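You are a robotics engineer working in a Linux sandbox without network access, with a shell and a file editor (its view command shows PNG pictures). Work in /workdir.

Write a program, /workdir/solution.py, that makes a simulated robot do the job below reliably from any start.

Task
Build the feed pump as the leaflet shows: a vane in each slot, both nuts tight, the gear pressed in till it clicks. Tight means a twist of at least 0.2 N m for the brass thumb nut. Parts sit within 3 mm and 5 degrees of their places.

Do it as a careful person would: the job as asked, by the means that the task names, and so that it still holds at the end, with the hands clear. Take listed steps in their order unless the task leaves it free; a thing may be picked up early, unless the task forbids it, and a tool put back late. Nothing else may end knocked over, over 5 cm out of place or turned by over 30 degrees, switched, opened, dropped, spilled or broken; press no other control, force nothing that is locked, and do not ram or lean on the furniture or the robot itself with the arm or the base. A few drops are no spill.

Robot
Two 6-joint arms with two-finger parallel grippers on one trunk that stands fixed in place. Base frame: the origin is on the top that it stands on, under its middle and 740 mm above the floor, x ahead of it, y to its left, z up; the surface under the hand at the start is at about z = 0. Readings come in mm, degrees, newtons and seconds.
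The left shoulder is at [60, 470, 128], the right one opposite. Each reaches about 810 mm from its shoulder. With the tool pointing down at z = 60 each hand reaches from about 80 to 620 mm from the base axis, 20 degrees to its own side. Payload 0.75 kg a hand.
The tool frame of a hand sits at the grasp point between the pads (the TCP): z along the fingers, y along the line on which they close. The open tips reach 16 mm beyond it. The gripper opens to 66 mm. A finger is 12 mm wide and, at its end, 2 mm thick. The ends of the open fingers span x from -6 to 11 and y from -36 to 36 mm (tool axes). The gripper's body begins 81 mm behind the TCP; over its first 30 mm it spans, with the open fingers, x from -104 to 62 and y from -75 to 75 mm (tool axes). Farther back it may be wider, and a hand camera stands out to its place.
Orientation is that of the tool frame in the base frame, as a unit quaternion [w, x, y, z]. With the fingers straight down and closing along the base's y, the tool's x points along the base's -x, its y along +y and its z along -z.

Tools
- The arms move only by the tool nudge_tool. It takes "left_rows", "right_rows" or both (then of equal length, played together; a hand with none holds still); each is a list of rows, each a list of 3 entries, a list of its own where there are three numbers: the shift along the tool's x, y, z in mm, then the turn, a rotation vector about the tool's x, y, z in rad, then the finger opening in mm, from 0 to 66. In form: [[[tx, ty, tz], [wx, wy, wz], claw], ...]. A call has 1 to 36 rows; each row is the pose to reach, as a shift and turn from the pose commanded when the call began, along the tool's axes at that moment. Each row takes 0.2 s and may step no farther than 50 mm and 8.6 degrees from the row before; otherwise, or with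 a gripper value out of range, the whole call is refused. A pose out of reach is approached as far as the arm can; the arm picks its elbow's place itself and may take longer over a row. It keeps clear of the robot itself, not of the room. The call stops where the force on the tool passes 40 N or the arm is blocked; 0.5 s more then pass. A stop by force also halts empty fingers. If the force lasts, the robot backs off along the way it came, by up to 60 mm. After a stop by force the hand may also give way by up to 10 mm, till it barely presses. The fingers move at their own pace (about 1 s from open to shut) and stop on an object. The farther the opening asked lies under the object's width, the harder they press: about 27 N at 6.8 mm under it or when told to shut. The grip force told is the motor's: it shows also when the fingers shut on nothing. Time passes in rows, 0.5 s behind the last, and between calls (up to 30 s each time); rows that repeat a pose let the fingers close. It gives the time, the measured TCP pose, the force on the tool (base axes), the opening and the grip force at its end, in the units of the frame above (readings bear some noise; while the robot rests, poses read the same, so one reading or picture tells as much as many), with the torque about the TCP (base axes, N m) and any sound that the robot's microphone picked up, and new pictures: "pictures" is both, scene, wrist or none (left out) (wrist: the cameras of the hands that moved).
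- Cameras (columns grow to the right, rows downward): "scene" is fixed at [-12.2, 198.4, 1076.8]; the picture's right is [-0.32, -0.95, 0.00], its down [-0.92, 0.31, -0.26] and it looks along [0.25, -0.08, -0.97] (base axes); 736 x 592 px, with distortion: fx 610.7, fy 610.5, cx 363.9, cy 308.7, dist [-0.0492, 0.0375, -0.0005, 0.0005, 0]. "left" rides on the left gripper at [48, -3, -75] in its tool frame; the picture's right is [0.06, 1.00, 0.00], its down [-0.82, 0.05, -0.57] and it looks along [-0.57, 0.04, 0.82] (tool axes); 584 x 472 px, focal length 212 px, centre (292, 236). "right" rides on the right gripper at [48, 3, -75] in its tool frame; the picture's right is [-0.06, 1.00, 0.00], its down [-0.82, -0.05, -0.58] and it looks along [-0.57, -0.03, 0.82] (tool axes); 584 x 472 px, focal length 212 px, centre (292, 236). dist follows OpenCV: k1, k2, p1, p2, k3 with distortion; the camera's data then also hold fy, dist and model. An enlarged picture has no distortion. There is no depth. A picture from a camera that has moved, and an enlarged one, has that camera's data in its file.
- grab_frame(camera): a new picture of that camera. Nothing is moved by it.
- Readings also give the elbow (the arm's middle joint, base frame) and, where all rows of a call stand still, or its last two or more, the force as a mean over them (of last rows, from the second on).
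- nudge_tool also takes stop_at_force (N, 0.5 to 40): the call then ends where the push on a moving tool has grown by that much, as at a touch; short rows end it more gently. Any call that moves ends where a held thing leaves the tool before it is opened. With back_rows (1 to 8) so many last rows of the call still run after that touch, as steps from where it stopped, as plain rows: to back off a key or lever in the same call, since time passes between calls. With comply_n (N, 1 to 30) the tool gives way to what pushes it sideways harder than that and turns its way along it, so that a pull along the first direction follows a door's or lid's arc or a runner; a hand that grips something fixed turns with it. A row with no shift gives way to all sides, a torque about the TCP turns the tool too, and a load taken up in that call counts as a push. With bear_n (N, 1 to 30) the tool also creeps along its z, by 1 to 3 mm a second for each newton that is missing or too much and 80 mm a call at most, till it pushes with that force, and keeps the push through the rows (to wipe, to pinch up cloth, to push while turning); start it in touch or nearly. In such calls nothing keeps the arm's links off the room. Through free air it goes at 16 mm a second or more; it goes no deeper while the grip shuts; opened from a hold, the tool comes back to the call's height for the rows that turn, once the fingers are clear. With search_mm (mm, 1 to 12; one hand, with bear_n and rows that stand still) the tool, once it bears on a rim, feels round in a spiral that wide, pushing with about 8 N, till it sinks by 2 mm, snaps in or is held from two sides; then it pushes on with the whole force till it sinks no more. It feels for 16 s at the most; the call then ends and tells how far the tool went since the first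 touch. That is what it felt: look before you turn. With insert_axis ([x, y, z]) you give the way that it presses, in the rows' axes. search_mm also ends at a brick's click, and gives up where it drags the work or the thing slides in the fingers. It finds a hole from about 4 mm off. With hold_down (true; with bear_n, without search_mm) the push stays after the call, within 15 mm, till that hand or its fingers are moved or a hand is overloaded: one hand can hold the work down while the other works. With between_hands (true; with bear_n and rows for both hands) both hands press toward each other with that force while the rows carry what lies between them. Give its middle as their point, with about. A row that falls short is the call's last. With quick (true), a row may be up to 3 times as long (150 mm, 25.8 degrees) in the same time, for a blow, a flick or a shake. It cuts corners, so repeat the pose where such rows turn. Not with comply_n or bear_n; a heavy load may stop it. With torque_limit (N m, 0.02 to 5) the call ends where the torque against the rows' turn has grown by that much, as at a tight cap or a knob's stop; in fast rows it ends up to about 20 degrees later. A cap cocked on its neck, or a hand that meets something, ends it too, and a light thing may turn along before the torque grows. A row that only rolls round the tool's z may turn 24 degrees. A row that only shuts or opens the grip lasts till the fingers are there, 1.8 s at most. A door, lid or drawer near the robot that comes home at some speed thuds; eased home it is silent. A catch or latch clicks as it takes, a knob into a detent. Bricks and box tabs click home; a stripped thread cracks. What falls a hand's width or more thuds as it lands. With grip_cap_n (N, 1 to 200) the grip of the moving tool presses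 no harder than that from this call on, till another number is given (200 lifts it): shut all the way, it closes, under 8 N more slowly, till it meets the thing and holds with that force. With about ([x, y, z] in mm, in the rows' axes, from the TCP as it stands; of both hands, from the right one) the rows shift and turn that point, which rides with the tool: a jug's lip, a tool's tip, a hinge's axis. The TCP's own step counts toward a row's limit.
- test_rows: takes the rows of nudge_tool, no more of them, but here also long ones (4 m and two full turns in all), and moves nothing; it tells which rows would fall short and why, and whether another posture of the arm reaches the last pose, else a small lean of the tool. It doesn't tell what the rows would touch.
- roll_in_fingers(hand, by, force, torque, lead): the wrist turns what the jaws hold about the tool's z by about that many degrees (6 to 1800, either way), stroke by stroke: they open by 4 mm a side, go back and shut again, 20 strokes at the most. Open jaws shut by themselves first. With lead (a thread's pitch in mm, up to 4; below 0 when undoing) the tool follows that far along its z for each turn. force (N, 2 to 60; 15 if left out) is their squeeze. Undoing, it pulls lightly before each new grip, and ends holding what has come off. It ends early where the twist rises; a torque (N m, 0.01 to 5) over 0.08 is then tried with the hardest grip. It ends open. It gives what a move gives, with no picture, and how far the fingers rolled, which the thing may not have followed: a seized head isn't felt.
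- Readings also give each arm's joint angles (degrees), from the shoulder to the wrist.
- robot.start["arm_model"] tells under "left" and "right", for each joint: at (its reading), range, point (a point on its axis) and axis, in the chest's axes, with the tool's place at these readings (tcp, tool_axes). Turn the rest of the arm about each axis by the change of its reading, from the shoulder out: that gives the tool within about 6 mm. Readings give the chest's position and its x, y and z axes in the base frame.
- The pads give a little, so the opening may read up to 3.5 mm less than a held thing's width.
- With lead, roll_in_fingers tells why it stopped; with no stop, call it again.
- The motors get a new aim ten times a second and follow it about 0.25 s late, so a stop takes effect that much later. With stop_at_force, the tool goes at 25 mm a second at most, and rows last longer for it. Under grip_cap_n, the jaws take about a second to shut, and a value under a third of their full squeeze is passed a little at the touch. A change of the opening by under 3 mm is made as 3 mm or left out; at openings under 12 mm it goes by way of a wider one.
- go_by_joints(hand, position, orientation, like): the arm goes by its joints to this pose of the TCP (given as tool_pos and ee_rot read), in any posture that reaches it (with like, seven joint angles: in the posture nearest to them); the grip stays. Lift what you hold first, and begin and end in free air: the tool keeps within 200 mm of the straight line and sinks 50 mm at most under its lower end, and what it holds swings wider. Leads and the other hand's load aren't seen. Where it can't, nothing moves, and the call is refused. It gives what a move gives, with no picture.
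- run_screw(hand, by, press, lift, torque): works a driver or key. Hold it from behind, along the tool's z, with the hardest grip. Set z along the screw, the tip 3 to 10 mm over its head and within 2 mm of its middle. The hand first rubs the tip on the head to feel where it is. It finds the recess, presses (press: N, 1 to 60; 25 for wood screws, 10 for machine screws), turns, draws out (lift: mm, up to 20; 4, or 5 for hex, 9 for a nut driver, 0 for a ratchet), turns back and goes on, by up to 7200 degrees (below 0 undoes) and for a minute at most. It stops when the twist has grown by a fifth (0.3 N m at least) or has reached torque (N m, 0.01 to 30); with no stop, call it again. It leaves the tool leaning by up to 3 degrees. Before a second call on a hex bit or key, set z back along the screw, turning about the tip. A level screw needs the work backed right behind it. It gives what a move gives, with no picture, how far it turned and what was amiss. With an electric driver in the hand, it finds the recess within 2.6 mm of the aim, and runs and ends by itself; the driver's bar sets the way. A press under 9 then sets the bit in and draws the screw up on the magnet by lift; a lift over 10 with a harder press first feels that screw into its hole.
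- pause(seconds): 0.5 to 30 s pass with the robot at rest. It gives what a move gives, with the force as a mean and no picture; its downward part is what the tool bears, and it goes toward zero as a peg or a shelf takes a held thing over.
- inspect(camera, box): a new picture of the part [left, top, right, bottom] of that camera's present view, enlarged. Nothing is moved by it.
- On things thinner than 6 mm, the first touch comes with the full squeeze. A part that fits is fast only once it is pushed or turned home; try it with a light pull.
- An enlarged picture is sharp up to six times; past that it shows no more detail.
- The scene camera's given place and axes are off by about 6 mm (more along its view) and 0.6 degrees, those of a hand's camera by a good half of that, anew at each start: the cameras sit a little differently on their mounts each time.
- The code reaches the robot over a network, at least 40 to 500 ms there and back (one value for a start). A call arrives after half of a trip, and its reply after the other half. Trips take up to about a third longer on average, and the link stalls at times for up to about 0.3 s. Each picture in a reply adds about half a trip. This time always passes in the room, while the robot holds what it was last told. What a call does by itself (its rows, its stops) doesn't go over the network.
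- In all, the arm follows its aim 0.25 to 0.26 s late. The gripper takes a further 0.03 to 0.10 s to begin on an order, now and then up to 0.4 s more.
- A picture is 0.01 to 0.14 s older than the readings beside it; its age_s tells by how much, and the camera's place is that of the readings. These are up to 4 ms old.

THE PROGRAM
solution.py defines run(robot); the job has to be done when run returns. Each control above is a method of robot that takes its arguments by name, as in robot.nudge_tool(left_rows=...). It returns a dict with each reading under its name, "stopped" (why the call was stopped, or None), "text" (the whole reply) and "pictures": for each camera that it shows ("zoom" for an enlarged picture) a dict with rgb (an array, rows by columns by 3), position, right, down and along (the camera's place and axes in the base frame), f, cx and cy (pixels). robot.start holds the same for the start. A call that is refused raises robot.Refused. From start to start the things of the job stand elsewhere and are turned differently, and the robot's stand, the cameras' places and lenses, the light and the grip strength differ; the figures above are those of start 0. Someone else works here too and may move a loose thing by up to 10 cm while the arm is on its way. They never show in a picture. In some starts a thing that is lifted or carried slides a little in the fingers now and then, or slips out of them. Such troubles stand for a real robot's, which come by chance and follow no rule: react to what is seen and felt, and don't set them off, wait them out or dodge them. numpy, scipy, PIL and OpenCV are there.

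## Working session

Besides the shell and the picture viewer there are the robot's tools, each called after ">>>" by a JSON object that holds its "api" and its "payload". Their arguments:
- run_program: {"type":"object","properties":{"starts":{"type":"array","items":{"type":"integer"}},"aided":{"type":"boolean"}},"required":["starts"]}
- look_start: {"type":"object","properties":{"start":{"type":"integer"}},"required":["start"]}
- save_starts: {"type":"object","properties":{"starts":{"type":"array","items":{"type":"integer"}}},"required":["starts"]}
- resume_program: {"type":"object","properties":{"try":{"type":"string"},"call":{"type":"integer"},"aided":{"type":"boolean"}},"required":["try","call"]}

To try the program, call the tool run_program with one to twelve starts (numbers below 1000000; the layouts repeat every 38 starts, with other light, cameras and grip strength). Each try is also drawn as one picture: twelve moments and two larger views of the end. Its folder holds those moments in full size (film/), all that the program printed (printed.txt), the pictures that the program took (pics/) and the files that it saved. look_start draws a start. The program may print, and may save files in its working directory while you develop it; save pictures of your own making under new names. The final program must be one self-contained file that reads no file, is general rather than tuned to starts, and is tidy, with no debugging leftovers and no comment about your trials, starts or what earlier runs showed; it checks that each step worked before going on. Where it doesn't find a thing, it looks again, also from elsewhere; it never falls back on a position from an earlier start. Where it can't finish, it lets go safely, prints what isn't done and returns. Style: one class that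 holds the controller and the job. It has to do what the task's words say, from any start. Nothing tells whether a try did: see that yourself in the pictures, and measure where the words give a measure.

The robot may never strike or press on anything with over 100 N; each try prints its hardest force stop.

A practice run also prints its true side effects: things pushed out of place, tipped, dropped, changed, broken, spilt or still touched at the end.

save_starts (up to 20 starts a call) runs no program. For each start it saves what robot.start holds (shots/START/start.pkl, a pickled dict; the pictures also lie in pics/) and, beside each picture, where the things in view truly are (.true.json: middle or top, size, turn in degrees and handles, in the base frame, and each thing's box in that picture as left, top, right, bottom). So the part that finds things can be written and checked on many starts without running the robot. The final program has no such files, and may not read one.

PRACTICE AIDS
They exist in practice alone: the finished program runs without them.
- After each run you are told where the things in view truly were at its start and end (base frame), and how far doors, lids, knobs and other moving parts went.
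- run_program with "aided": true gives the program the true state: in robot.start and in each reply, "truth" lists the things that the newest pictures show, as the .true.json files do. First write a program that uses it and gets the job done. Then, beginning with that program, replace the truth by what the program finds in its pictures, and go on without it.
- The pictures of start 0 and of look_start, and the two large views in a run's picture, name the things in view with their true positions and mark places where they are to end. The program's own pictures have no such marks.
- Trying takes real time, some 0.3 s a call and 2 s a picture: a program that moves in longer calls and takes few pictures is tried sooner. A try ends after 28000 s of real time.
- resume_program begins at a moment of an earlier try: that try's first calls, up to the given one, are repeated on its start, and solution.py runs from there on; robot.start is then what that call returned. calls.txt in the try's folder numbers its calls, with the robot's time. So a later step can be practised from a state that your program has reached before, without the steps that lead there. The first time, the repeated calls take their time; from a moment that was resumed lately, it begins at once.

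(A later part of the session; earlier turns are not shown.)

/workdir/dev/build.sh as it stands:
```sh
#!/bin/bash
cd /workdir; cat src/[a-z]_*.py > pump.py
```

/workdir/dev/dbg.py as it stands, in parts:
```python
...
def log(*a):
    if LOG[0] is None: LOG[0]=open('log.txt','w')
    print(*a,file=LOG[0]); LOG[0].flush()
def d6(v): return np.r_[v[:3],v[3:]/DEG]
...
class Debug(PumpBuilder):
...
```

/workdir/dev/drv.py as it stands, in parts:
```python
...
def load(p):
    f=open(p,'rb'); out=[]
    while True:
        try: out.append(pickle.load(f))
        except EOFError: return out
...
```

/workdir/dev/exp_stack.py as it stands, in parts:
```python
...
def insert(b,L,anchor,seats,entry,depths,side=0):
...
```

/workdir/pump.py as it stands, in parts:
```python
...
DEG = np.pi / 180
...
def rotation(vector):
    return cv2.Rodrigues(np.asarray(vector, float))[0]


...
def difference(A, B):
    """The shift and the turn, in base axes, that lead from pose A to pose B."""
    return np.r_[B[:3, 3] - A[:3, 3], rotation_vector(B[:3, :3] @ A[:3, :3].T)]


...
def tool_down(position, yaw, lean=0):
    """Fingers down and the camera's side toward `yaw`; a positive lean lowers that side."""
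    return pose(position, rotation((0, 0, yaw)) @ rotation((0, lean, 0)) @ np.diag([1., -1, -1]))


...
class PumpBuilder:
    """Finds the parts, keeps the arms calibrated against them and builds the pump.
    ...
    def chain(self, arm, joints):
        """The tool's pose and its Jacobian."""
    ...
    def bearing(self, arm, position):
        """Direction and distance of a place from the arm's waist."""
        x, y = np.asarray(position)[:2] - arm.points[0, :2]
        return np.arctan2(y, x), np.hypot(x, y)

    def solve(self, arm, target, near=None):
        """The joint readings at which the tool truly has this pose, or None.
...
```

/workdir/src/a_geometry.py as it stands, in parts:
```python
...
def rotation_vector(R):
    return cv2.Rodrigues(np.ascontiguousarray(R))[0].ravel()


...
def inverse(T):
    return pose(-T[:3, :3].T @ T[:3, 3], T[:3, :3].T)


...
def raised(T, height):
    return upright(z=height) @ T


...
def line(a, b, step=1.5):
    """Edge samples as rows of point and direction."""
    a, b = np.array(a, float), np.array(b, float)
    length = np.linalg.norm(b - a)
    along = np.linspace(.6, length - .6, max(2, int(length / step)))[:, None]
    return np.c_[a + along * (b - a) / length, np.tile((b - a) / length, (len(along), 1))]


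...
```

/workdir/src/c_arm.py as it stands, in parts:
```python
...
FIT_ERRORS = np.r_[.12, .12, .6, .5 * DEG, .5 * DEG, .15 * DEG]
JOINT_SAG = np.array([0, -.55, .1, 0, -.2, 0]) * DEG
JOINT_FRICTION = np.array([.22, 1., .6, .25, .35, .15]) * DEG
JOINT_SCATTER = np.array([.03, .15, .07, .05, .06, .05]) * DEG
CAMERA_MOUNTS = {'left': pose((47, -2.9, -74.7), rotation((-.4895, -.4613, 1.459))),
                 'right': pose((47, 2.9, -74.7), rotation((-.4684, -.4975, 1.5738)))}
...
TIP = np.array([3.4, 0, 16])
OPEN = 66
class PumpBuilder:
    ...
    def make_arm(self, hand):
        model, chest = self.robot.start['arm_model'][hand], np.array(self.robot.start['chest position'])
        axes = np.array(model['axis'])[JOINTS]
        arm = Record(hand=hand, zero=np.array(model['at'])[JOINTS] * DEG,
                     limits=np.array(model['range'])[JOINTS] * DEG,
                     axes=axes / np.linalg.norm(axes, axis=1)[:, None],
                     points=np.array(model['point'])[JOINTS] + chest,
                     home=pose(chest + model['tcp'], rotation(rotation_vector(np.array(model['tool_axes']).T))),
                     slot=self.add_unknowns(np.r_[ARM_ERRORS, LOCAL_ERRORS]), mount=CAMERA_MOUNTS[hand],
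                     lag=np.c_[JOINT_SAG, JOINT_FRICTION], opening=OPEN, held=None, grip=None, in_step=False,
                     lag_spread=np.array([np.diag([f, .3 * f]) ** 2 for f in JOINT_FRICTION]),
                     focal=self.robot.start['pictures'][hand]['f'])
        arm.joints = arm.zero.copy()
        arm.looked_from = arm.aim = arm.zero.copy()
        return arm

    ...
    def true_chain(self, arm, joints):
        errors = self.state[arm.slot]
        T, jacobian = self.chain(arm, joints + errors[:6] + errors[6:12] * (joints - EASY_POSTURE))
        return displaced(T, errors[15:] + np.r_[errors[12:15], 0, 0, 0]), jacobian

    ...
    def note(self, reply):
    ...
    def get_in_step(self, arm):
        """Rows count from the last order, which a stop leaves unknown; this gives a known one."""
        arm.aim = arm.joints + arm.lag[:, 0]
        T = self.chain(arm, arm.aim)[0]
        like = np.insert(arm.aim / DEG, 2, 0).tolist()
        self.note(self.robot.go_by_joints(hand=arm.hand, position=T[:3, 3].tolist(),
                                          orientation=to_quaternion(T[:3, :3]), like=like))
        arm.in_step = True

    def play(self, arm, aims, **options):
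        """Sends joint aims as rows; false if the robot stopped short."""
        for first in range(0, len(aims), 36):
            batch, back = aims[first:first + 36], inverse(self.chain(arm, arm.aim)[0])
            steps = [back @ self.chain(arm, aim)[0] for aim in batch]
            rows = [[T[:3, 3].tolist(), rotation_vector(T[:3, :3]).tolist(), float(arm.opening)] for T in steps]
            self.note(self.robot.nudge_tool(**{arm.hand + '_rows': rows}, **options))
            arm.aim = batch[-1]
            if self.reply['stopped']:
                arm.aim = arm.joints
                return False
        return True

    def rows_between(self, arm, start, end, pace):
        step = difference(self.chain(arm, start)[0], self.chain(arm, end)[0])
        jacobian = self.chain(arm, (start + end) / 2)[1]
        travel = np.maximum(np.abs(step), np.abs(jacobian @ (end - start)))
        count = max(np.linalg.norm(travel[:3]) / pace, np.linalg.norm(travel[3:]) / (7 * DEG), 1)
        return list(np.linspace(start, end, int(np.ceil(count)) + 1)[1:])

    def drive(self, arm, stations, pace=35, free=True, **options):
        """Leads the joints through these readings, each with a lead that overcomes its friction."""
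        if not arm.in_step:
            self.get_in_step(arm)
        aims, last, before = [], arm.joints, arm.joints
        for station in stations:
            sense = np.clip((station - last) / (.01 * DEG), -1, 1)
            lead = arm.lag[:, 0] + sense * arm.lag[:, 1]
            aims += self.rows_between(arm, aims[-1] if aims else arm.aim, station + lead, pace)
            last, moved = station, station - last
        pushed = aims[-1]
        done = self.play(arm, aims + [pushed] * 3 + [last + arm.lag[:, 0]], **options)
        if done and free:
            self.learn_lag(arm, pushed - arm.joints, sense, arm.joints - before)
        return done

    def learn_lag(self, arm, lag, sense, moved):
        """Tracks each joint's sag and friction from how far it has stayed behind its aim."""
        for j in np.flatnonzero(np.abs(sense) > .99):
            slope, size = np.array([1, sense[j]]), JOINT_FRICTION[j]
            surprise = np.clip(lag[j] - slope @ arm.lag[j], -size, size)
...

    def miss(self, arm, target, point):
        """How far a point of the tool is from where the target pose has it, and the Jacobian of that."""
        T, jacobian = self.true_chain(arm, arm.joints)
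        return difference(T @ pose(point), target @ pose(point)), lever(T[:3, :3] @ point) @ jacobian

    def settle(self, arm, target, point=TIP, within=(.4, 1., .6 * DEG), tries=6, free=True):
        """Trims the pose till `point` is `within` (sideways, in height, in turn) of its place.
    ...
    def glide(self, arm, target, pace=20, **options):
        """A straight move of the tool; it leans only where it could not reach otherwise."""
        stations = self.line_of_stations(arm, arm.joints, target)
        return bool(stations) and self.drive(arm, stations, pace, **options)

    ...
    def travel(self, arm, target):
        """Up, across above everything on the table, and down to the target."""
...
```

>>> {"api": "run_program", "payload": {"starts": [1,32]}}

```text
start 1: the program ran to its end; ended at 266 s after 232 calls; force stops 0; side effects: none; picture: runs/016_start1/film.png
truly, at the start (base frame, mm): feed pump block middle [300.0, 100.0, 41.0], turned -90.0 degrees; bronze wear plate middle [393.0, 257.0, 15.0], turned -91.0 degrees; pump liner middle [248.0, 299.0, 10.0], turned -87.0 degrees; pump rotor middle [437.0, 132.0, 20.0], turned 56.0 degrees; pump vane middle [434.0, -129.0, 10.0], turned -114.0 degrees; pump vane middle [163.0, -78.0, 10.0], turned -10.0 degrees; pump vane middle [215.0, 9.0, 10.0], turned 50.0 degrees; pump vane middle [48.0, 54.0, 10.0], turned -28.0 degrees; pump cover middle [139.0, 159.0, 5.0], turned 141.0 degrees; brass thumb nut middle [408.0, 3.0, 8.0], turned -41.0 degrees; brass thumb nut middle [233.0, -48.0, 8.0], turned -77.0 degrees; drive gear middle [381.0, 64.0, 21.0], turned -170.0 degrees; shaft rack middle [370.0, -100.0, 13.0], turned -90.0 degrees; vane rack middle [290.0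, -100.0, 6.0], turned -90.0 degrees; plate rest middle [393.0, 257.0, 6.0], turned -91.0 degrees; leaflet middle [597.0, 129.0, 133.0], turned -86.0 degrees
truly, at the end (base frame, mm): feed pump block middle [300.0, 100.0, 41.0], turned -90.0 degrees; bronze wear plate middle [393.0, 257.0, 15.0], turned -91.0 degrees; pump liner middle [248.0, 299.0, 10.0], turned -87.0 degrees; pump rotor middle [437.0, 132.0, 20.0], turned 56.0 degrees; pump vane middle [434.0, -129.0, 10.0], turned -114.0 degrees; pump vane middle [163.0, -78.0, 10.0], turned -10.0 degrees; pump vane middle [215.0, 9.0, 10.0], turned 50.0 degrees; pump vane middle [48.0, 54.0, 10.0], turned -28.0 degrees; pump cover middle [139.0, 159.0, 5.0], turned 141.0 degrees; brass thumb nut middle [408.0, 3.0, 8.0], turned -41.0 degrees; brass thumb nut middle [233.0, -48.0, 8.0], turned -77.0 degrees; drive gear middle [381.0, 64.0, 21.0], turned -170.0 degrees; plate rest middle [393.0, 257.0, 6.0], turned -91.0 degrees; leaflet middle [597.0, 129.0, 133.0], turned -86.0 degrees; scrap tray middle [275.0, -515.0, 13.0], turned -90.0 degrees; vane rack middle [290.0, -100.0, 6.0], turned -90.0 degrees

start 32: the program ran to its end; ended at 274 s after 232 calls; force stops 0; side effects: none; picture: runs/016_start32/film.png
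truly, at the start (base frame, mm): feed pump block middle [91.0, 232.0, 41.0], turned 0.0 degrees; bronze wear plate middle [358.0, 388.0, 15.0], turned -98.0 degrees; pump liner middle [382.0, 220.0, 10.0], turned 89.0 degrees; pump rotor middle [312.0, 75.0, 20.0], turned 167.0 degrees; pump vane middle [204.0, 95.0, 10.0], turned -34.0 degrees; pump vane middle [179.0, -16.0, 10.0], turned -90.0 degrees; pump vane middle [389.0, 18.0, 10.0], turned 105.0 degrees; pump vane middle [332.0, 157.0, 10.0], turned -80.0 degrees; pump cover middle [259.0, 288.0, 5.0], turned -93.0 degrees; brass thumb nut middle [240.0, 162.0, 8.0], turned 34.0 degrees; brass thumb nut middle [417.0, -101.0, 8.0], turned -33.0 degrees; drive gear middle [237.0, -232.0, 21.0], turned 117.0 degrees; leaflet middle [519.0, -650.0, 133.0], turned -90.0 degrees; scrap tray middle [225.0, -465.0, 13.0], turned -90.0 degrees; plate rest middle [358.0, 388.0, 6.0], turned -98.0 degrees; leaflet middle [569.0, 178.0, 133.0], turned -93.0 degrees
truly, at the end (base frame, mm): feed pump block middle [91.0, 232.0, 41.0], turned 0.0 degrees; bronze wear plate middle [358.0, 388.0, 15.0], turned -98.0 degrees; pump liner middle [382.0, 220.0, 10.0], turned 89.0 degrees; pump rotor middle [312.0, 75.0, 20.0], turned 167.0 degrees; pump vane middle [204.0, 95.0, 10.0], turned -34.0 degrees; pump vane middle [179.0, -16.0, 10.0], turned -90.0 degrees; pump vane middle [389.0, 18.0, 10.0], turned 105.0 degrees; pump vane middle [332.0, 157.0, 10.0], turned -80.0 degrees; pump cover middle [259.0, 288.0, 5.0], turned -93.0 degrees; brass thumb nut middle [240.0, 162.0, 8.0], turned 34.0 degrees; brass thumb nut middle [417.0, -101.0, 8.0], turned -33.0 degrees; drive gear middle [237.0, -232.0, 21.0],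 turned 117.0 degrees; shaft rack middle [320.0, -50.0, 13.0], turned -90.0 degrees; vane rack middle [240.0, -50.0, 6.0], turned -90.0 degrees; plate rest middle [358.0, 388.0, 6.0], turned -98.0 degrees; leaflet middle [569.0, 178.0, 133.0], turned -93.0 degrees
```

```bash
cd /workdir; cat > dev/plot.py <<'E'
import numpy as np,cv2
COL=[(200,0,0),(0,140,0),(0,0,220),(0,140,200),(160,0,160),(90,90,90)]
def panel(series,title,w=520,h=300,dots=True):
    im=np.full((h,w,3),255,np.uint8); X=np.concatenate([s[0] for s in series]); Y=np.concatenate([s[1] for s in series])
    x0,x1,y0,y1=X.min(),X.max()+1e-9,Y.min(),Y.max()+1e-9
    f=lambda x,y:np.c_[45+(x-x0)/(x1-x0)*(w-55),h-20-(y-y0)/(y1-y0)*(h-40)].astype(np.int32)
    for y in np.linspace(y0,y1,5):
        p=f(np.array([x0,x1]),np.array([y,y])); cv2.line(im,tuple(p[0]),tuple(p[1]),(220,220,220)); cv2.putText(im,f'{y:.2f}',(0,p[0][1]+4),0,.38,(0,0,0))
    for x in np.linspace(x0,x1,5):
        p=f(np.array([x]),np.array([y0])); cv2.putText(im,f'{x:.2f}',(p[0][0]-20,h-4),0,.38,(0,0,0))
    for s,c in zip(series,COL*9):
        p=f(np.asarray(s[0]),np.asarray(s[1])); cv2.polylines(im,[p],False,c,1,cv2.LINE_AA)
        if dots:
            for q in p: cv2.circle(im,tuple(q),1,c,-1)
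    cv2.putText(im,title,(50,14),0,.5,(0,0,0)); return im
def save(path,panels,cols=3):
    while len(panels)%cols: panels.append(panels[0]*0+255)
    cv2.imwrite(path,np.vstack([np.hstack(panels[i:i+cols]) for i in range(0,len(panels),cols)]))
E
python - <<'E'
import pickle,numpy as np,sys
sys.path.insert(0,'dev'); from plot import *
np.set_printoptions(suppress=True,linewidth=220,precision=2)
R=[pickle.load(open(f'runs/016_start{s}/rec.pkl','rb')) for s in (1,32)]
P=[]
for j in range(6):
    P.append(panel([(np.array([r[2][j] for r in rec if r[0]=='stair']),np.array([r[3][j] for r in rec if r[0]=='stair'])) for rec in R],f'joint {j}'))
save('pics/stair.png',P)
for r in R[0]:
    if r[0] not in('stair','back'): print(r[0],r[1],r[3],r[4])
E
```

```text
start 8.0 [ 0.08  0.31  0.94  0.04 -0.33 -0.09] [-0.6, 0.9, -2.1]
pause 132.4 [0.71 2.61 2.21 0.74 0.61 0.43] [0.2, -0.1, 1.3]
pause 134.9 [0.73 2.62 2.31 0.74 0.57 0.42] [-0.8, 2.1, 1.1]
pause 137.5 [0.73 2.67 2.32 0.69 0.58 0.42] [-0.8, 1.9, -0.1]
pause 140.1 [0.71 2.72 2.32 0.71 0.59 0.41] [-0.2, 2.0, 1.1]
ramp1 142.4 [ 0.04  0.44  0.73  0.07 -0.42 -0.04] [0.0, -0.8, 0.3]
hold 143.6 [ 0.09  0.6   0.82  0.15 -0.11 -0.  ] [-0.2, 1.4, 1.1]
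ramp1 145.8 [-0.07  0.77  0.42  0.14 -0.28 -0.21] [0.8, 0.2, 0.3]
hold 147.0 [-0.05  0.95  0.55  0.22 -0.16 -0.18] [0.1, -0.4, 0.7]
ramp2 149.4 [ 0.19  0.5   0.62  0.08 -0.3   0.06] [0.9, 0.4, 0.7]
hold 150.6 [ 0.23  0.71  0.77  0.3  -0.03  0.12] [0.5, -0.8, 1.2]
ramp2 153.1 [ 0.24  0.71  0.58 -0.03 -0.42  0.09] [0.3, 0.6, 1.6]
hold 154.3 [ 0.24  0.9   0.59  0.1  -0.31  0.08] [0.7, -0.2, 0.6]
ramp4 157.1 [ 0.04  0.51  0.67  0.1  -0.09 -0.04] [0.4, -0.8, 0.9]
hold 158.3 [ 0.07  0.53  0.74  0.13 -0.04  0.02] [1.1, -0.1, 0.2]
ramp4 161.1 [ 0.04  0.58  0.62  0.19 -0.06 -0.13] [-0.9, -0.3, 1.1]
hold 162.3 [ 0.08  0.68  0.67  0.14  0.02 -0.11] [0.0, 1.7, 0.3]
ramp8 165.9 [ 0.18  0.36  1.03 -0.07 -0.31  0.15] [0.0, 0.3, 2.6]
hold 167.1 [ 0.26  0.39  1.08 -0.08 -0.26  0.19] [0.9, -1.0, 1.3]
ramp8 170.7 [ 0.18  0.29  1.19 -0.   -0.42  0.09] [0.2, 0.1, 0.7]
hold 171.9 [ 0.22  0.32  1.27 -0.03 -0.41  0.09] [0.3, 0.0, 0.6]
ramp16 177.3 [ 0.07  0.49  0.77  0.22 -0.37  0.11] [0.9, 0.3, 1.5]
hold 178.5 [ 0.19  0.56  0.83  0.23 -0.24  0.21] [-1.0, 0.0, 0.9]
ramp16 183.7 [ 0.02  0.54  0.83  0.25 -0.23  0.08] [0.5, -0.1, 2.0]
hold 184.9 [ 0.03  0.53  0.92  0.26 -0.26  0.08] [0.2, -0.2, 0.8]
ramp30 192.9 [ 0.17  0.51  0.89  0.3  -0.15  0.3 ] [0.8, -0.6, 0.8]
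hold 194.1 [ 0.18  0.55  0.91  0.28 -0.1   0.31] [0.1, 0.2, 0.0]
ramp30 202.1 [ 0.23  0.48  0.8   0.14 -0.1   0.47] [0.6, -1.2, 0.8]
hold 203.3 [ 0.25  0.49  0.86  0.12 -0.11  0.41] [0.4, -0.3, 0.3]
ramp-1 205.5 [-0.14  0.63  0.27 -0.23 -0.06 -0.1 ] [0.4, -0.5, -1.3]
hold 206.7 [-0.34  0.56  0.12 -0.33 -0.16 -0.29] [0.0, 0.4, -1.3]
ramp-1 208.9 [ 0.14  0.56  0.7  -0.33 -0.39  0.21] [0.2, -0.5, -2.2]
hold 210.1 [ 0.05  0.47  0.36 -0.29 -0.53  0.21] [-0.9, -0.1, -2.7]
ramp-2 212.5 [ 0.28  0.31  0.73 -0.21 -0.48  0.54] [-0.9, 0.4, -2.4]
hold 213.7 [ 0.28  0.27  0.67 -0.29 -0.52  0.53] [-1.4, -0.3, -1.3]
ramp-2 216.1 [ 0.13  0.39  0.64 -0.24 -0.44  0.37] [-0.6, -0.4, -2.1]
hold 217.3 [ 0.08  0.34  0.5  -0.29 -0.53  0.28] [-0.6, 0.1, -1.6]
ramp-4 220.1 [-0.12  0.67  0.3  -0.1  -0.2  -0.  ] [0.1, -0.4, -1.6]
hold 221.3 [-0.17  0.62  0.26 -0.09 -0.26  0.05] [-0.4, -1.1, -1.6]
ramp-4 224.1 [-0.07  0.56  0.49 -0.21 -0.36  0.27] [-0.2, -0.8, -2.1]
hold 225.3 [-0.08  0.53  0.44 -0.19 -0.4   0.26] [-0.5, -0.2, -2.1]
ramp-8 228.9 [ 0.13  0.58  0.54 -0.11 -0.4   0.46] [0.0, 0.7, -1.4]
hold 230.1 [ 0.07  0.55  0.35 -0.12 -0.41  0.43] [-0.4, -0.5, -1.9]
ramp-8 233.7 [ 0.05  0.45  0.55 -0.22 -0.51  0.43] [0.9, 0.1, -1.7]
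hold 234.9 [ 0.03  0.36  0.55 -0.21 -0.57  0.42] [0.7, -0.8, -1.3]
ramp-16 240.1 [-0.14  0.72  0.15 -0.13 -0.13 -0.21] [-0.3, -0.3, -2.1]
hold 241.3 [-0.14  0.64  0.08 -0.16 -0.15 -0.21] [0.7, 0.0, -1.9]
ramp-16 246.5 [ 0.04  0.72  0.38 -0.12 -0.33 -0.04] [-0.2, -0.7, -1.4]
hold 247.8 [ 0.01  0.62  0.32 -0.16 -0.33 -0.05] [-0.4, -0.1, -1.1]
ramp-30 255.8 [-0.03  0.58  0.26 -0.17 -0.11 -0.18] [-0.8, -0.6, -2.2]
hold 257.1 [-0.05  0.45  0.19 -0.18 -0.11 -0.18] [0.1, -0.5, -1.5]
ramp-30 265.1 [-0.11  0.58  0.34 -0.11 -0.2  -0.27] [0.6, -0.1, -1.5]
hold 266.2 [-0.12  0.55  0.29 -0.14 -0.22 -0.27] [-0.1, -0.6, -2.1]
```

View /workdir/pics/stair.png

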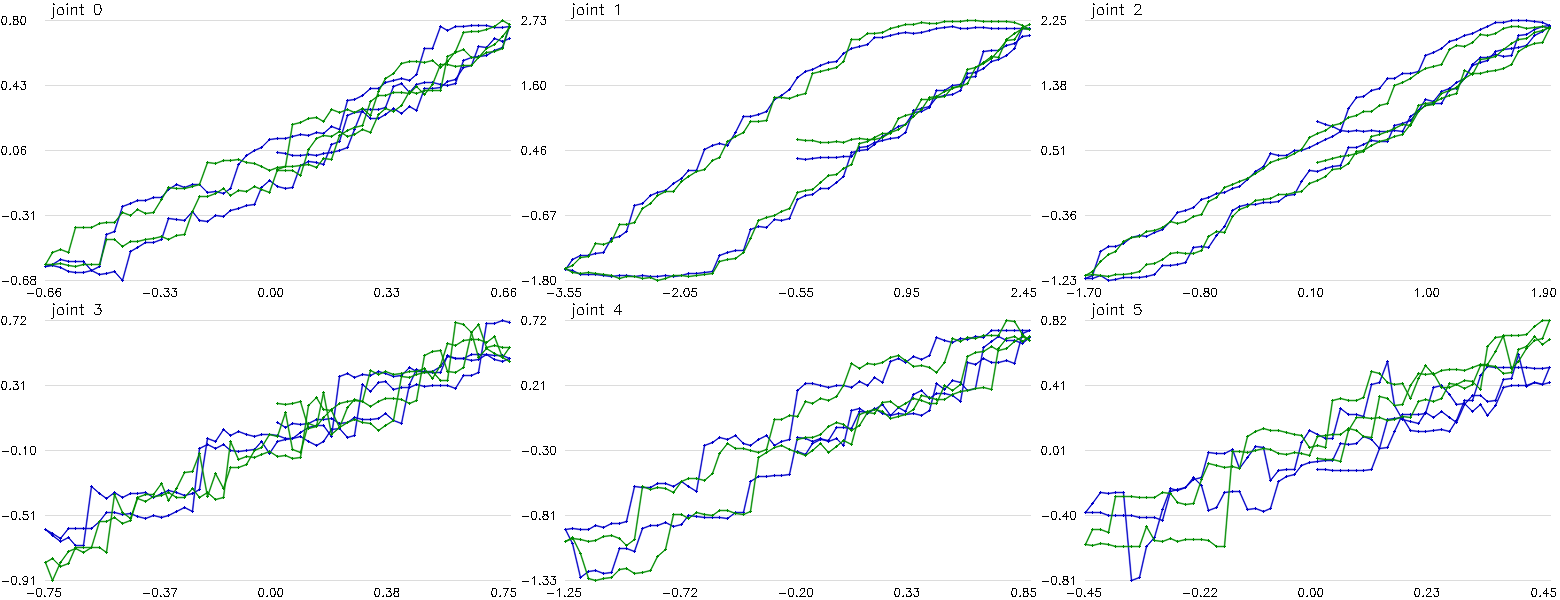

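```bash
cd /workdir; bash dev/build.sh; python - <<'E'
import pickle,numpy as np,sys
sys.path.insert(0,'dev'); from plot import *
from pump import *
np.set_printoptions(suppress=True,linewidth=220,precision=2)
P=[]
for s in (1,32):
    rec=pickle.load(open(f'runs/016_start{s}/rec.pkl','rb'))
    b=PumpBuilder(Record(start=pickle.load(open(f'shots/{s}/start.pkl','rb')))); L=b.arms[0]
    q0=b.solve(L,tool_down((300,170,150),np.pi*.75)); T0=b.chain(L,q0)[0]
    az=b.bearing(L,T0[:3,3])[0]; Rz=np.kron(np.eye(2),rotation((0,0,-az)))
    f=lambda q:(Rz@difference(T0,b.chain(L,q0+q*DEG)[0]))/np.r_[1,1,1,DEG,DEG,DEG]
    print(q0/DEG); print(Rz@b.chain(L,q0)[1]*np.r_[DEG,DEG,DEG,1,1,1][:,None])
    for r0,r in zip(rec,rec[1:]):
        if r[0]=='hold': print(r0[0].ljust(8),f(r[3]),r[3])
E
```

```text
[51.33  6.4  97.04  0.01 76.6   6.28]
[[-0.    0.39 -4.7  -0.   -3.49 -0.  ]
 [-6.71 -0.    0.   -3.39  0.    0.  ]
 [ 0.   -6.71 -5.09 -0.    0.    0.  ]
 [ 0.    0.    0.   -0.97  0.    0.  ]
 [ 0.    1.    1.    0.    1.    0.  ]
 [-1.    0.    0.    0.23 -0.    1.  ]]
ramp1    [-3.32 -1.08 -8.11 -0.14  1.3  -0.05] [ 0.09  0.6   0.82  0.15 -0.11 -0.  ]
ramp1    [-1.76 -0.41 -9.11 -0.22  1.33 -0.07] [-0.05  0.95  0.55  0.22 -0.16 -0.18]
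ramp2    [-3.34 -2.56 -8.59 -0.29  1.45 -0.03] [ 0.23  0.71  0.77  0.3  -0.03  0.12]
ramp2    [-1.46 -1.96 -9.01 -0.1   1.18 -0.14] [ 0.24  0.9   0.59  0.1  -0.31  0.08]
ramp4    [-3.19 -0.92 -7.29 -0.12  1.23 -0.03] [ 0.07  0.53  0.74  0.13 -0.04  0.02]
ramp4    [-3.08 -0.99 -7.91 -0.14  1.37 -0.15] [ 0.08  0.68  0.67  0.14  0.02 -0.11]
ramp8    [-4.1  -1.43 -8.01  0.08  1.2  -0.09] [ 0.26  0.39  1.08 -0.08 -0.26  0.19]
ramp8    [-4.55 -1.38 -8.59  0.03  1.18 -0.14] [ 0.22  0.32  1.27 -0.03 -0.41  0.09]
ramp16   [-2.94 -2.03 -7.89 -0.22  1.15  0.08] [ 0.19  0.56  0.83  0.23 -0.24  0.21]
ramp16   [-3.32 -1.1  -8.19 -0.25  1.19  0.11] [ 0.03  0.53  0.92  0.26 -0.26  0.08]
ramp30   [-3.79 -2.12 -8.21 -0.27  1.35  0.2 ] [ 0.18  0.55  0.91  0.28 -0.1   0.31]
ramp30   [-3.54 -2.04 -7.6  -0.11  1.24  0.19] [ 0.25  0.49  0.86  0.12 -0.11  0.41]
ramp-1   [ 0.18  3.43 -4.33  0.32  0.52 -0.02] [-0.34  0.56  0.12 -0.33 -0.16 -0.29]
ramp-1   [ 0.29  0.66 -5.    0.28  0.31  0.09] [ 0.05  0.47  0.36 -0.29 -0.53  0.21]
ramp-2   [-1.27 -0.91 -5.18  0.29  0.41  0.17] [ 0.28  0.27  0.67 -0.29 -0.52  0.53]
ramp-2   [-0.4   0.44 -4.78  0.29  0.3   0.12] [ 0.08  0.34  0.5  -0.29 -0.53  0.28]
ramp-4   [-0.1   1.48 -5.48  0.09  0.62  0.2 ] [-0.17  0.62  0.26 -0.09 -0.26  0.05]
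ramp-4   [-0.51  1.16 -5.81  0.19  0.57  0.29] [-0.08  0.53  0.44 -0.19 -0.4   0.26]
ramp-8   [-0.05 -0.08 -5.5   0.12  0.49  0.33] [ 0.07  0.55  0.35 -0.12 -0.41  0.43]
ramp-8   [-0.48  0.5  -5.22  0.21  0.34  0.34] [ 0.03  0.36  0.55 -0.21 -0.57  0.42]
ramp-16  [ 0.36  1.46 -4.7   0.15  0.57 -0.11] [-0.14  0.64  0.08 -0.16 -0.15 -0.21]
ramp-16  [-0.15  0.48 -5.8   0.16  0.61 -0.1 ] [ 0.01  0.62  0.32 -0.16 -0.33 -0.05]
ramp-30  [-0.36  0.95 -3.99  0.17  0.53 -0.18] [-0.05  0.45  0.19 -0.18 -0.11 -0.18]
ramp-30  [-0.43  1.24 -5.18  0.13  0.63 -0.19] [-0.12  0.55  0.29 -0.14 -0.22 -0.27]
[51.32  6.37 97.05  0.01 76.63  6.28]
[[-0.    0.39 -4.7   0.   -3.49  0.  ]
 [-6.71  0.   -0.   -3.39 -0.    0.  ]
 [ 0.   -6.71 -5.09  0.    0.   -0.  ]
 [ 0.   -0.   -0.   -0.97 -0.    0.  ]
 [ 0.    1.    1.   -0.    1.    0.  ]
 [-1.    0.   -0.    0.23 -0.    1.  ]]
ramp1    [-4.02 -1.53 -8.63 -0.16  1.44 -0.28] [ 0.14  0.58  0.94  0.17 -0.08 -0.18]
ramp1    [-3.77 -2.37 -8.12 -0.06  1.37 -0.13] [ 0.32  0.56  0.87  0.07 -0.07  0.18]
ramp2    [-4.4  -2.6  -8.81 -0.07  1.7  -0.09] [0.35 0.69 0.84 0.08 0.17 0.24]
ramp2    [-2.9  -1.68 -7.52  0.01  1.11 -0.03] [ 0.26  0.52  0.8  -0.01 -0.21  0.23]
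ramp4    [-2.98 -1.83 -8.31 -0.06  1.31 -0.19] [ 0.24  0.67  0.76  0.07 -0.12  0.04]
ramp4    [-3.28 -1.85 -8.61 -0.18  1.46 -0.19] [ 0.18  0.73  0.75  0.19 -0.01 -0.06]
ramp8    [-3.01 -1.82 -7.73  0.07  1.26 -0.29] [ 0.31  0.61  0.73 -0.07 -0.07  0.03]
ramp8    [-3.95 -2.72 -9.11 -0.19  1.58  0.23] [ 0.31  0.71  0.87  0.2  -0.    0.48]
ramp16   [-3.65 -1.82 -8.2  -0.    1.15 -0.21] [ 0.27  0.45  1.04  0.01 -0.33  0.06]
ramp16   [-3.65 -1.68 -8.49 -0.1   1.42 -0.06] [ 0.2   0.63  0.85  0.1  -0.06  0.11]
ramp30   [-3.87 -1.76 -8.51 -0.09  1.49  0.06] [0.22 0.64 0.85 0.1  0.   0.25]
ramp30   [-4.05 -2.02 -8.6  -0.03  1.41  0.01] [ 0.28  0.56  0.97  0.04 -0.11  0.29]
ramp-1   [-0.4   0.44 -4.11  0.36  0.47  0.22] [ 0.12  0.41  0.27 -0.37 -0.21  0.43]
ramp-1   [ 0.24  0.08 -4.08  0.28  0.33  0.22] [ 0.13  0.43  0.23 -0.29 -0.33  0.43]
ramp-2   [ 0.07  0.08 -4.8   0.17  0.46  0.22] [ 0.07  0.52  0.26 -0.17 -0.32  0.33]
ramp-2   [ 0.62  1.03 -3.21  0.31  0.03  0.11] [ 0.01  0.28  0.27 -0.32 -0.51  0.19]
ramp-4   [-1.18  0.79 -4.53  0.09  0.5   0.2 ] [-0.07  0.3   0.49 -0.1  -0.3   0.15]
ramp-4   [ 0.2   0.6  -3.53  0.17  0.43  0.08] [-0.    0.47  0.08 -0.17 -0.12  0.12]
ramp-8   [-0.64 -0.02 -4.6   0.24  0.53  0.34] [ 0.12  0.43  0.34 -0.24 -0.24  0.52]
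ramp-8   [ 0.35  0.46 -3.12  0.41  0.18 -0.02] [ 0.14  0.32  0.19 -0.42 -0.33  0.22]
ramp-16  [ 0.47  0.89 -3.82  0.18  0.41  0.1 ] [-0.04  0.52  0.07 -0.19 -0.17  0.1 ]
ramp-16  [ 0.15  0.15 -4.29  0.07  0.45 -0.07] [ 0.02  0.51  0.18 -0.07 -0.23 -0.04]
ramp-30  [-0.2   0.54 -4.22 -0.08  0.57  0.25] [-0.12  0.52  0.15  0.08 -0.09  0.11]
ramp-30  [ 0.09  0.72 -3.59  0.27  0.34  0.18] [ 0.03  0.39  0.19 -0.27 -0.24  0.27]
```

```bash
cd /workdir; python - <<'E'
import pickle,numpy as np,sys
sys.path.insert(0,'dev'); from plot import *
from pump import *
np.set_printoptions(suppress=True,linewidth=220,precision=2)
P=[]
for s in (1,32):
    rec=pickle.load(open(f'runs/016_start{s}/rec.pkl','rb'))
    A=np.array([r[2] for r in rec]); Q=np.array([r[3] for r in rec]); n=np.arange(len(A)); E=Q-A
    P.append(panel([(n,E[:,j]) for j in (0,5,3)],f'{s} waist(blue) roll(green) forearm(red)',w=800))
    P.append(panel([(n,E[:,j]) for j in (1,2,4)],f'{s} shoulder(blue) elbow(green) pitch(red)',w=800))
save('pics/stair.png',P,2)
E
```

```text
(no output)
```

View /workdir/pics/stair.png

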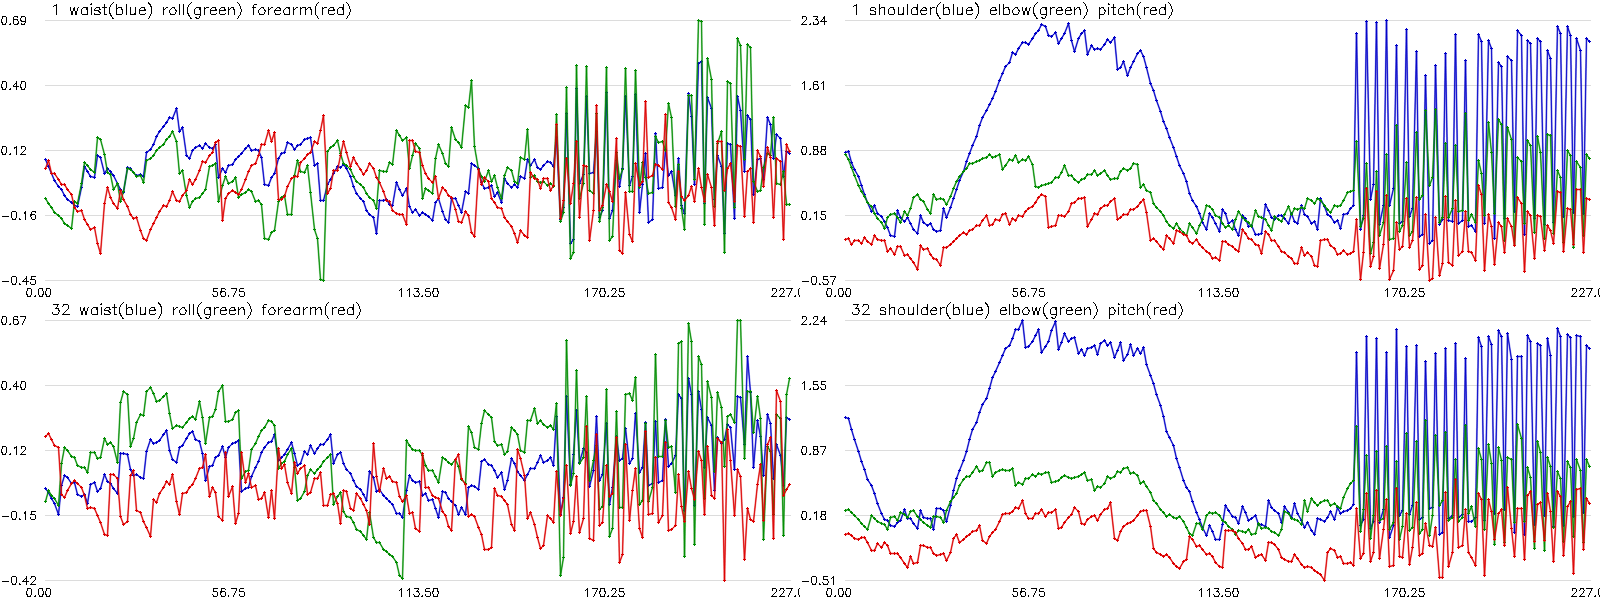

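```bash
cd /workdir; python - <<'E'
import sys; sys.path.insert(0,'dev'); from edit import sub
sub('src/c_arm.py',[
(("JOINT_SAG =","CAMERA_MOUNTS"),'''JOINT_SAG = np.array([0, -1., -.4, 0, .1, 0]) * DEG
JOINT_FRICTION = np.array([.09, .95, .27, .09, .18, .08]) * DEG
JOINT_SCATTER = np.array([.05, .12, .08, .12, .14, .1]) * DEG
'''),
(("                     lag=np.c_","                     focal="),'''                     sag=JOINT_SAG.copy(), opening=OPEN, held=None, grip=None, in_step=False,
'''),
("arm.aim = arm.joints + arm.lag[:, 0]","arm.aim = arm.joints + arm.sag"),
(("    def play(","    def miss("),'''    def play(self, arm, aims, **options):
        """Sends joint aims as rows; false if the robot stopped short."""
        aims, k = [arm.aim, *aims], 1
        while k < len(aims):
            step = difference(self.chain(arm, aims[k - 1])[0], self.chain(arm, aims[k])[0])
            if np.linalg.norm(step[:3]) > 48 or np.linalg.norm(step[3:]) > 8.2 * DEG:
                aims.insert(k, (aims[k - 1] + aims[k]) / 2)
            else:
                k += 1
        for batch in np.array_split(aims[1:], (len(aims) + 34) // 36):
            back = inverse(self.chain(arm, arm.aim)[0])
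            steps = [back @ self.chain(arm, aim)[0] for aim in batch]
            rows = [[T[:3, 3].tolist(), rotation_vector(T[:3, :3]).tolist(), float(arm.opening)] for T in steps]
            self.note(self.robot.nudge_tool(**{arm.hand + '_rows': rows}, **options))
            arm.aim = batch[-1]
            if self.reply['stopped']:
                arm.aim = arm.joints
                return False
        return True

    def eased_path(self, arm, stations, pace):
        """Readings for each row on the way through the stations, slow at the start and at the end."""
        stations, lengths = np.vstack([arm.joints, *stations]), [0]
        for start, end in zip(stations, stations[1:]):
            step = self.chain(arm, (start + end) / 2)[1] @ (end - start)
            lengths.append(lengths[-1] + max(np.linalg.norm(step[:3]), np.linalg.norm(step[3:]) * pace / (7 * DEG)))
        marks = [0]
        while len(marks) == 1 or marks[-1] < lengths[-1]:
            marks.append(marks[-1] + min(pace, 6 + marks[-1], 2 + .5 * (lengths[-1] - marks[-1])))
        return np.array([np.interp(marks, lengths, readings) for readings in stations.T]).T

    def drive(self, arm, stations, pace=35, free=True, **options):
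        """Leads the joints through these readings, each with a lead that overcomes its friction."""
        if not arm.in_step:
            self.get_in_step(arm)
        path = self.eased_path(arm, stations, pace)
        senses = np.clip(np.diff(path, axis=0) / (.002 * DEG), -1, 1)
        aims = list(path[1:] + arm.sag + senses * JOINT_FRICTION)
        done = self.play(arm, aims + [aims[-1]] * 2 + [path[-1] + arm.sag], **options)
        if done and free:
            behind, travelled = path[-1] - arm.joints, np.abs(path[-1] - path[0]).max()
            arm.sag += behind * (.8 if travelled > 5 * DEG else .4)
        return done

'''),
])
E
bash dev/build.sh
cat > solution.py <<'E'
import sys; sys.path.insert(0,'/workdir/dev')
from dbg import *
def run(robot):
    b=Debug(robot); b.note(robot.start); L,R=b.arms
    b.drive(R,[b.solve(R,tool_down((300,-330,250),np.pi))])
    rng=np.random.default_rng(int(abs(robot.start['left_tool_pos'][0]*10)))
    for k in range(22):
        r=rng.uniform(220,520); a=rng.uniform(-120,-75)*DEG
        T=tool_down((60+r*np.cos(a),470+r*np.sin(a),130),a+np.pi+rng.uniform(-1.5,1.5))
        if np.hypot(*T[:2,3])<190: continue
        q=b.solve(L,T)
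        if q is None: continue
        b.travel(L,raised(T,14)); e0=d6(b.miss(L,raised(T,14),TIP)[0])
        dq=np.eye(6)[1]/b.chain(L,q)[1][2,1]
        H=b.true_chain(L,q+2.5*dq)[0]
        b.glide(L,H,8); n=b.robot.n; ok=b.settle(L,H,tries=8); n=b.robot.n-n
        D=b.true_chain(L,q-3*dq)[0]
        b.drive(L,[L.joints+dq*b.miss(L,D,TIP)[0][2]],4); e1=d6(b.miss(L,D,TIP)[0])
        b.glide(L,raised(T,-12),5); e2=d6(b.miss(L,raised(T,-12),TIP)[0])
        log('RES',int(r),ok,n,e0[:3],e1[:3],e2[:3],L.sag/DEG)
E
cat > dev/res.py <<'E'
import sys,re,numpy as np
rows=[l for f in sys.argv[1:] for l in open(f) if l.startswith('RES')]
A=np.array([[float(x) for x in re.findall(r'-?\d+\.?\d*',l.replace('True','1').replace('False','0'))] for l in rows])
np.set_printoptions(suppress=True,linewidth=220,precision=2)
print(len(A),'ok',A[:,1].mean(),'n',A[:,2].mean())
for nm,i in(('travel',3),('dip',6),('glide',9)):
    h=np.hypot(A[:,i],A[:,i+1]); print(nm,'lat',np.percentile(h,[50,80,95,100]),'z',A[:,i+2].mean().round(2),A[:,i+2].std().round(2))
print('sag fit',np.linalg.lstsq(np.c_[np.ones(len(A)),A[:,0]/400],A[:,12:],rcond=None)[0], A[:,12:].std(0))
E
```

```text
(no output)
```

>>> {"api": "run_program", "payload": {"starts": [1,32,21]}}

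```text
start 1: the program crashed; ended at 0 s after 0 calls; force stops 0; side effects: none; picture: runs/017_start1/film.png
truly, at the start (base frame, mm): feed pump block middle [300.0, 100.0, 41.0], turned -90.0 degrees; bronze wear plate middle [393.0, 257.0, 15.0], turned -91.0 degrees; pump liner middle [248.0, 299.0, 10.0], turned -87.0 degrees; pump rotor middle [437.0, 132.0, 20.0], turned 56.0 degrees; pump vane middle [434.0, -129.0, 10.0], turned -114.0 degrees; pump vane middle [163.0, -78.0, 10.0], turned -10.0 degrees; pump vane middle [215.0, 9.0, 10.0], turned 50.0 degrees; pump vane middle [48.0, 54.0, 10.0], turned -28.0 degrees; pump cover middle [139.0, 159.0, 5.0], turned 141.0 degrees; brass thumb nut middle [408.0, 3.0, 8.0], turned -41.0 degrees; brass thumb nut middle [233.0, -48.0, 8.0], turned -77.0 degrees; drive gear middle [381.0, 64.0, 21.0], turned -170.0 degrees; shaft rack middle [370.0, -100.0, 13.0], turned -90.0 degrees; vane rack middle [290.0, -100.0, 6.0], turned -90.0 degrees; plate rest middle [393.0, 257.0, 6.0], turned -91.0 degrees; leaflet middle [597.0, 129.0, 133.0], turned -86.0 degrees
truly, at the end (base frame, mm): feed pump block middle [300.0, 100.0, 41.0], turned -90.0 degrees; bronze wear plate middle [393.0, 257.0, 15.0], turned -91.0 degrees; pump liner middle [248.0, 299.0, 10.0], turned -87.0 degrees; pump rotor middle [437.0, 132.0, 20.0], turned 56.0 degrees; pump vane middle [434.0, -129.0, 10.0], turned -114.0 degrees; pump vane middle [163.0, -78.0, 10.0], turned -10.0 degrees; pump vane middle [215.0, 9.0, 10.0], turned 50.0 degrees; pump vane middle [48.0, 54.0, 10.0], turned -28.0 degrees; pump cover middle [139.0, 159.0, 5.0], turned 141.0 degrees; brass thumb nut middle [408.0, 3.0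, 8.0], turned -41.0 degrees; brass thumb nut middle [233.0, -48.0, 8.0], turned -77.0 degrees; drive gear middle [381.0, 64.0, 21.0], turned -170.0 degrees; shaft rack middle [370.0, -100.0, 13.0], turned -90.0 degrees; vane rack middle [290.0, -100.0, 6.0], turned -90.0 degrees; plate rest middle [393.0, 257.0, 6.0], turned -91.0 degrees; leaflet middle [597.0, 129.0, 133.0], turned -86.0 degrees
Traceback (most recent call last):
  File "solution.py", line 5, in run
    b.drive(R,[b.solve(R,tool_down((300,-330,250),np.pi))])
    ~~~~~~~^^^^^^^^^^^^^^^^^^^^^^^^^^^^^^^^^^^^^^^^^^^^^^^^
  File "/workdir/dev/dbg.py", line 60, in drive
    rec=dict(hand=arm.hand,before=arm.joints,aim0=arm.aim,stations=np.array(stations),lag=arm.lag.copy(),free=free,held=arm.held and arm.held.kind,pace=pace,n=s.robot.n)
                                                                                          ^^^^^^^
AttributeError: 'types.SimpleNamespace' object has no attribute 'lag'. Did you mean: 'sag'?

start 32: the program crashed; ended at 0 s after 0 calls; force stops 0; side effects: none; picture: runs/017_start32/film.png
truly, at the start (base frame, mm): feed pump block middle [91.0, 232.0, 41.0], turned 0.0 degrees; bronze wear plate middle [358.0, 388.0, 15.0], turned -98.0 degrees; pump liner middle [382.0, 220.0, 10.0], turned 89.0 degrees; pump rotor middle [312.0, 75.0, 20.0], turned 167.0 degrees; pump vane middle [204.0, 95.0, 10.0], turned -34.0 degrees; pump vane middle [179.0, -16.0, 10.0], turned -90.0 degrees; pump vane middle [389.0, 18.0, 10.0], turned 105.0 degrees; pump vane middle [332.0, 157.0, 10.0], turned -80.0 degrees; pump cover middle [259.0, 288.0, 5.0], turned -93.0 degrees; brass thumb nut middle [240.0, 162.0, 8.0], turned 34.0 degrees; brass thumb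 nut middle [417.0, -101.0, 8.0], turned -33.0 degrees; drive gear middle [237.0, -232.0, 21.0], turned 117.0 degrees; leaflet middle [519.0, -650.0, 133.0], turned -90.0 degrees; scrap tray middle [225.0, -465.0, 13.0], turned -90.0 degrees; plate rest middle [358.0, 388.0, 6.0], turned -98.0 degrees; leaflet middle [569.0, 178.0, 133.0], turned -93.0 degrees
truly, at the end (base frame, mm): feed pump block middle [91.0, 232.0, 41.0], turned 0.0 degrees; bronze wear plate middle [358.0, 388.0, 15.0], turned -98.0 degrees; pump liner middle [382.0, 220.0, 10.0], turned 89.0 degrees; pump rotor middle [312.0, 75.0, 20.0], turned 167.0 degrees; pump vane middle [204.0, 95.0, 10.0], turned -34.0 degrees; pump vane middle [179.0, -16.0, 10.0], turned -90.0 degrees; pump vane middle [389.0, 18.0, 10.0], turned 105.0 degrees; pump vane middle [332.0, 157.0, 10.0], turned -80.0 degrees; pump cover middle [259.0, 288.0, 5.0], turned -93.0 degrees; brass thumb nut middle [240.0, 162.0, 8.0], turned 34.0 degrees; brass thumb nut middle [417.0, -101.0, 8.0], turned -33.0 degrees; drive gear middle [237.0, -232.0, 21.0], turned 117.0 degrees; leaflet middle [519.0, -650.0, 133.0], turned -90.0 degrees; scrap tray middle [225.0, -465.0, 13.0], turned -90.0 degrees; plate rest middle [358.0, 388.0, 6.0], turned -98.0 degrees; leaflet middle [569.0, 178.0, 133.0], turned -93.0 degrees
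Traceback (most recent call last):
  File "solution.py", line 5, in run
    b.drive(R,[b.solve(R,tool_down((300,-330,250),np.pi))])
    ~~~~~~~^^^^^^^^^^^^^^^^^^^^^^^^^^^^^^^^^^^^^^^^^^^^^^^^
  File "/workdir/dev/dbg.py", line 60, in drive
    rec=dict(hand=arm.hand,before=arm.joints,aim0=arm.aim,stations=np.array(stations),lag=arm.lag.copy(),free=free,held=arm.held and arm.held.kind,pace=pace,n=s.robot.n)
                                                                                          ^^^^^^^
AttributeError: 'types.SimpleNamespace' object has no attribute 'lag'. Did you mean: 'sag'?

start 21: the program crashed; ended at 0 s after 0 calls; force stops 0; side effects: none; picture: runs/017_start21/film.png
truly, at the start (base frame, mm): feed pump block middle [248.0, 341.0, 41.0], turned 52.0 degrees; bronze wear plate middle [429.0, 390.0, 15.0], turned -122.0 degrees; pump liner middle [401.0, 252.0, 10.0], turned -58.0 degrees; pump rotor middle [159.0, -10.0, 20.0], turned 69.0 degrees; pump vane middle [98.0, 355.0, 10.0], turned -162.0 degrees; pump vane middle [358.0, -84.0, 10.0], turned -79.0 degrees; pump vane middle [331.0, -114.0, 10.0], turned 75.0 degrees; pump vane middle [460.0, 122.0, 10.0], turned -31.0 degrees; pump cover middle [314.0, 536.0, 5.0], turned 150.0 degrees; brass thumb nut middle [119.0, 146.0, 8.0], turned 74.0 degrees; brass thumb nut middle [41.0, 153.0, 8.0], turned -67.0 degrees; drive gear middle [225.0, -44.0, 21.0], turned -142.0 degrees; sooty nozzle middle [275.0, -550.0, 121.0], turned -90.0 degrees; leaflet middle [569.0, -550.0, 133.0], turned -90.0 degrees; scrap tray middle [275.0, -365.0, 13.0], turned -90.0 degrees; new nozzle middle [275.0, -700.0, 27.0], turned -90.0 degrees
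truly, at the end (base frame, mm): feed pump block middle [248.0, 341.0, 41.0], turned 52.0 degrees; bronze wear plate middle [429.0, 390.0, 15.0], turned -122.0 degrees; pump liner middle [401.0, 252.0, 10.0], turned -58.0 degrees; pump rotor middle [159.0, -10.0, 20.0], turned 69.0 degrees; pump vane middle [98.0, 355.0, 10.0], turned -162.0 degrees; pump vane middle [358.0, -84.0, 10.0], turned -79.0 degrees; pump vane middle [331.0, -114.0, 10.0], turned 75.0 degrees; pump vane middle [460.0, 122.0, 10.0], turned -31.0 degrees; pump cover middle [314.0, 536.0, 5.0], turned 150.0 degrees; brass thumb nut middle [119.0, 146.0, 8.0], turned 74.0 degrees; brass thumb nut middle [41.0, 153.0, 8.0], turned -67.0 degrees; drive gear middle [225.0, -44.0, 21.0], turned -142.0 degrees; sooty nozzle middle [275.0, -550.0, 121.0], turned -90.0 degrees; leaflet middle [569.0, -550.0, 133.0], turned -90.0 degrees; scrap tray middle [275.0, -365.0, 13.0], turned -90.0 degrees; new nozzle middle [275.0, -700.0, 27.0], turned -90.0 degrees
Traceback (most recent call last):
  File "solution.py", line 5, in run
    b.drive(R,[b.solve(R,tool_down((300,-330,250),np.pi))])
    ~~~~~~~^^^^^^^^^^^^^^^^^^^^^^^^^^^^^^^^^^^^^^^^^^^^^^^^
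  File "/workdir/dev/dbg.py", line 60, in drive
    rec=dict(hand=arm.hand,before=arm.joints,aim0=arm.aim,stations=np.array(stations),lag=arm.lag.copy(),free=free,held=arm.held and arm.held.kind,pace=pace,n=s.robot.n)
                                                                                          ^^^^^^^
AttributeError: 'types.SimpleNamespace' object has no attribute 'lag'. Did you mean: 'sag'?
```

```bash
cd /workdir; python dev/res.py runs/017*/log.txt; grep -v STOP runs/017_start1/log.txt | cut -c1-170 | head -24
```

```text
Traceback (most recent call last):
  File "/workdir/dev/res.py", line 2, in <module>
    rows=[l for f in sys.argv[1:] for l in open(f) if l.startswith('RES')]
                                           ~~~~^^^
FileNotFoundError: [Errno 2] No such file or directory: 'runs/017*/log.txt'
grep: runs/017_start1/log.txt: No such file or directory
```

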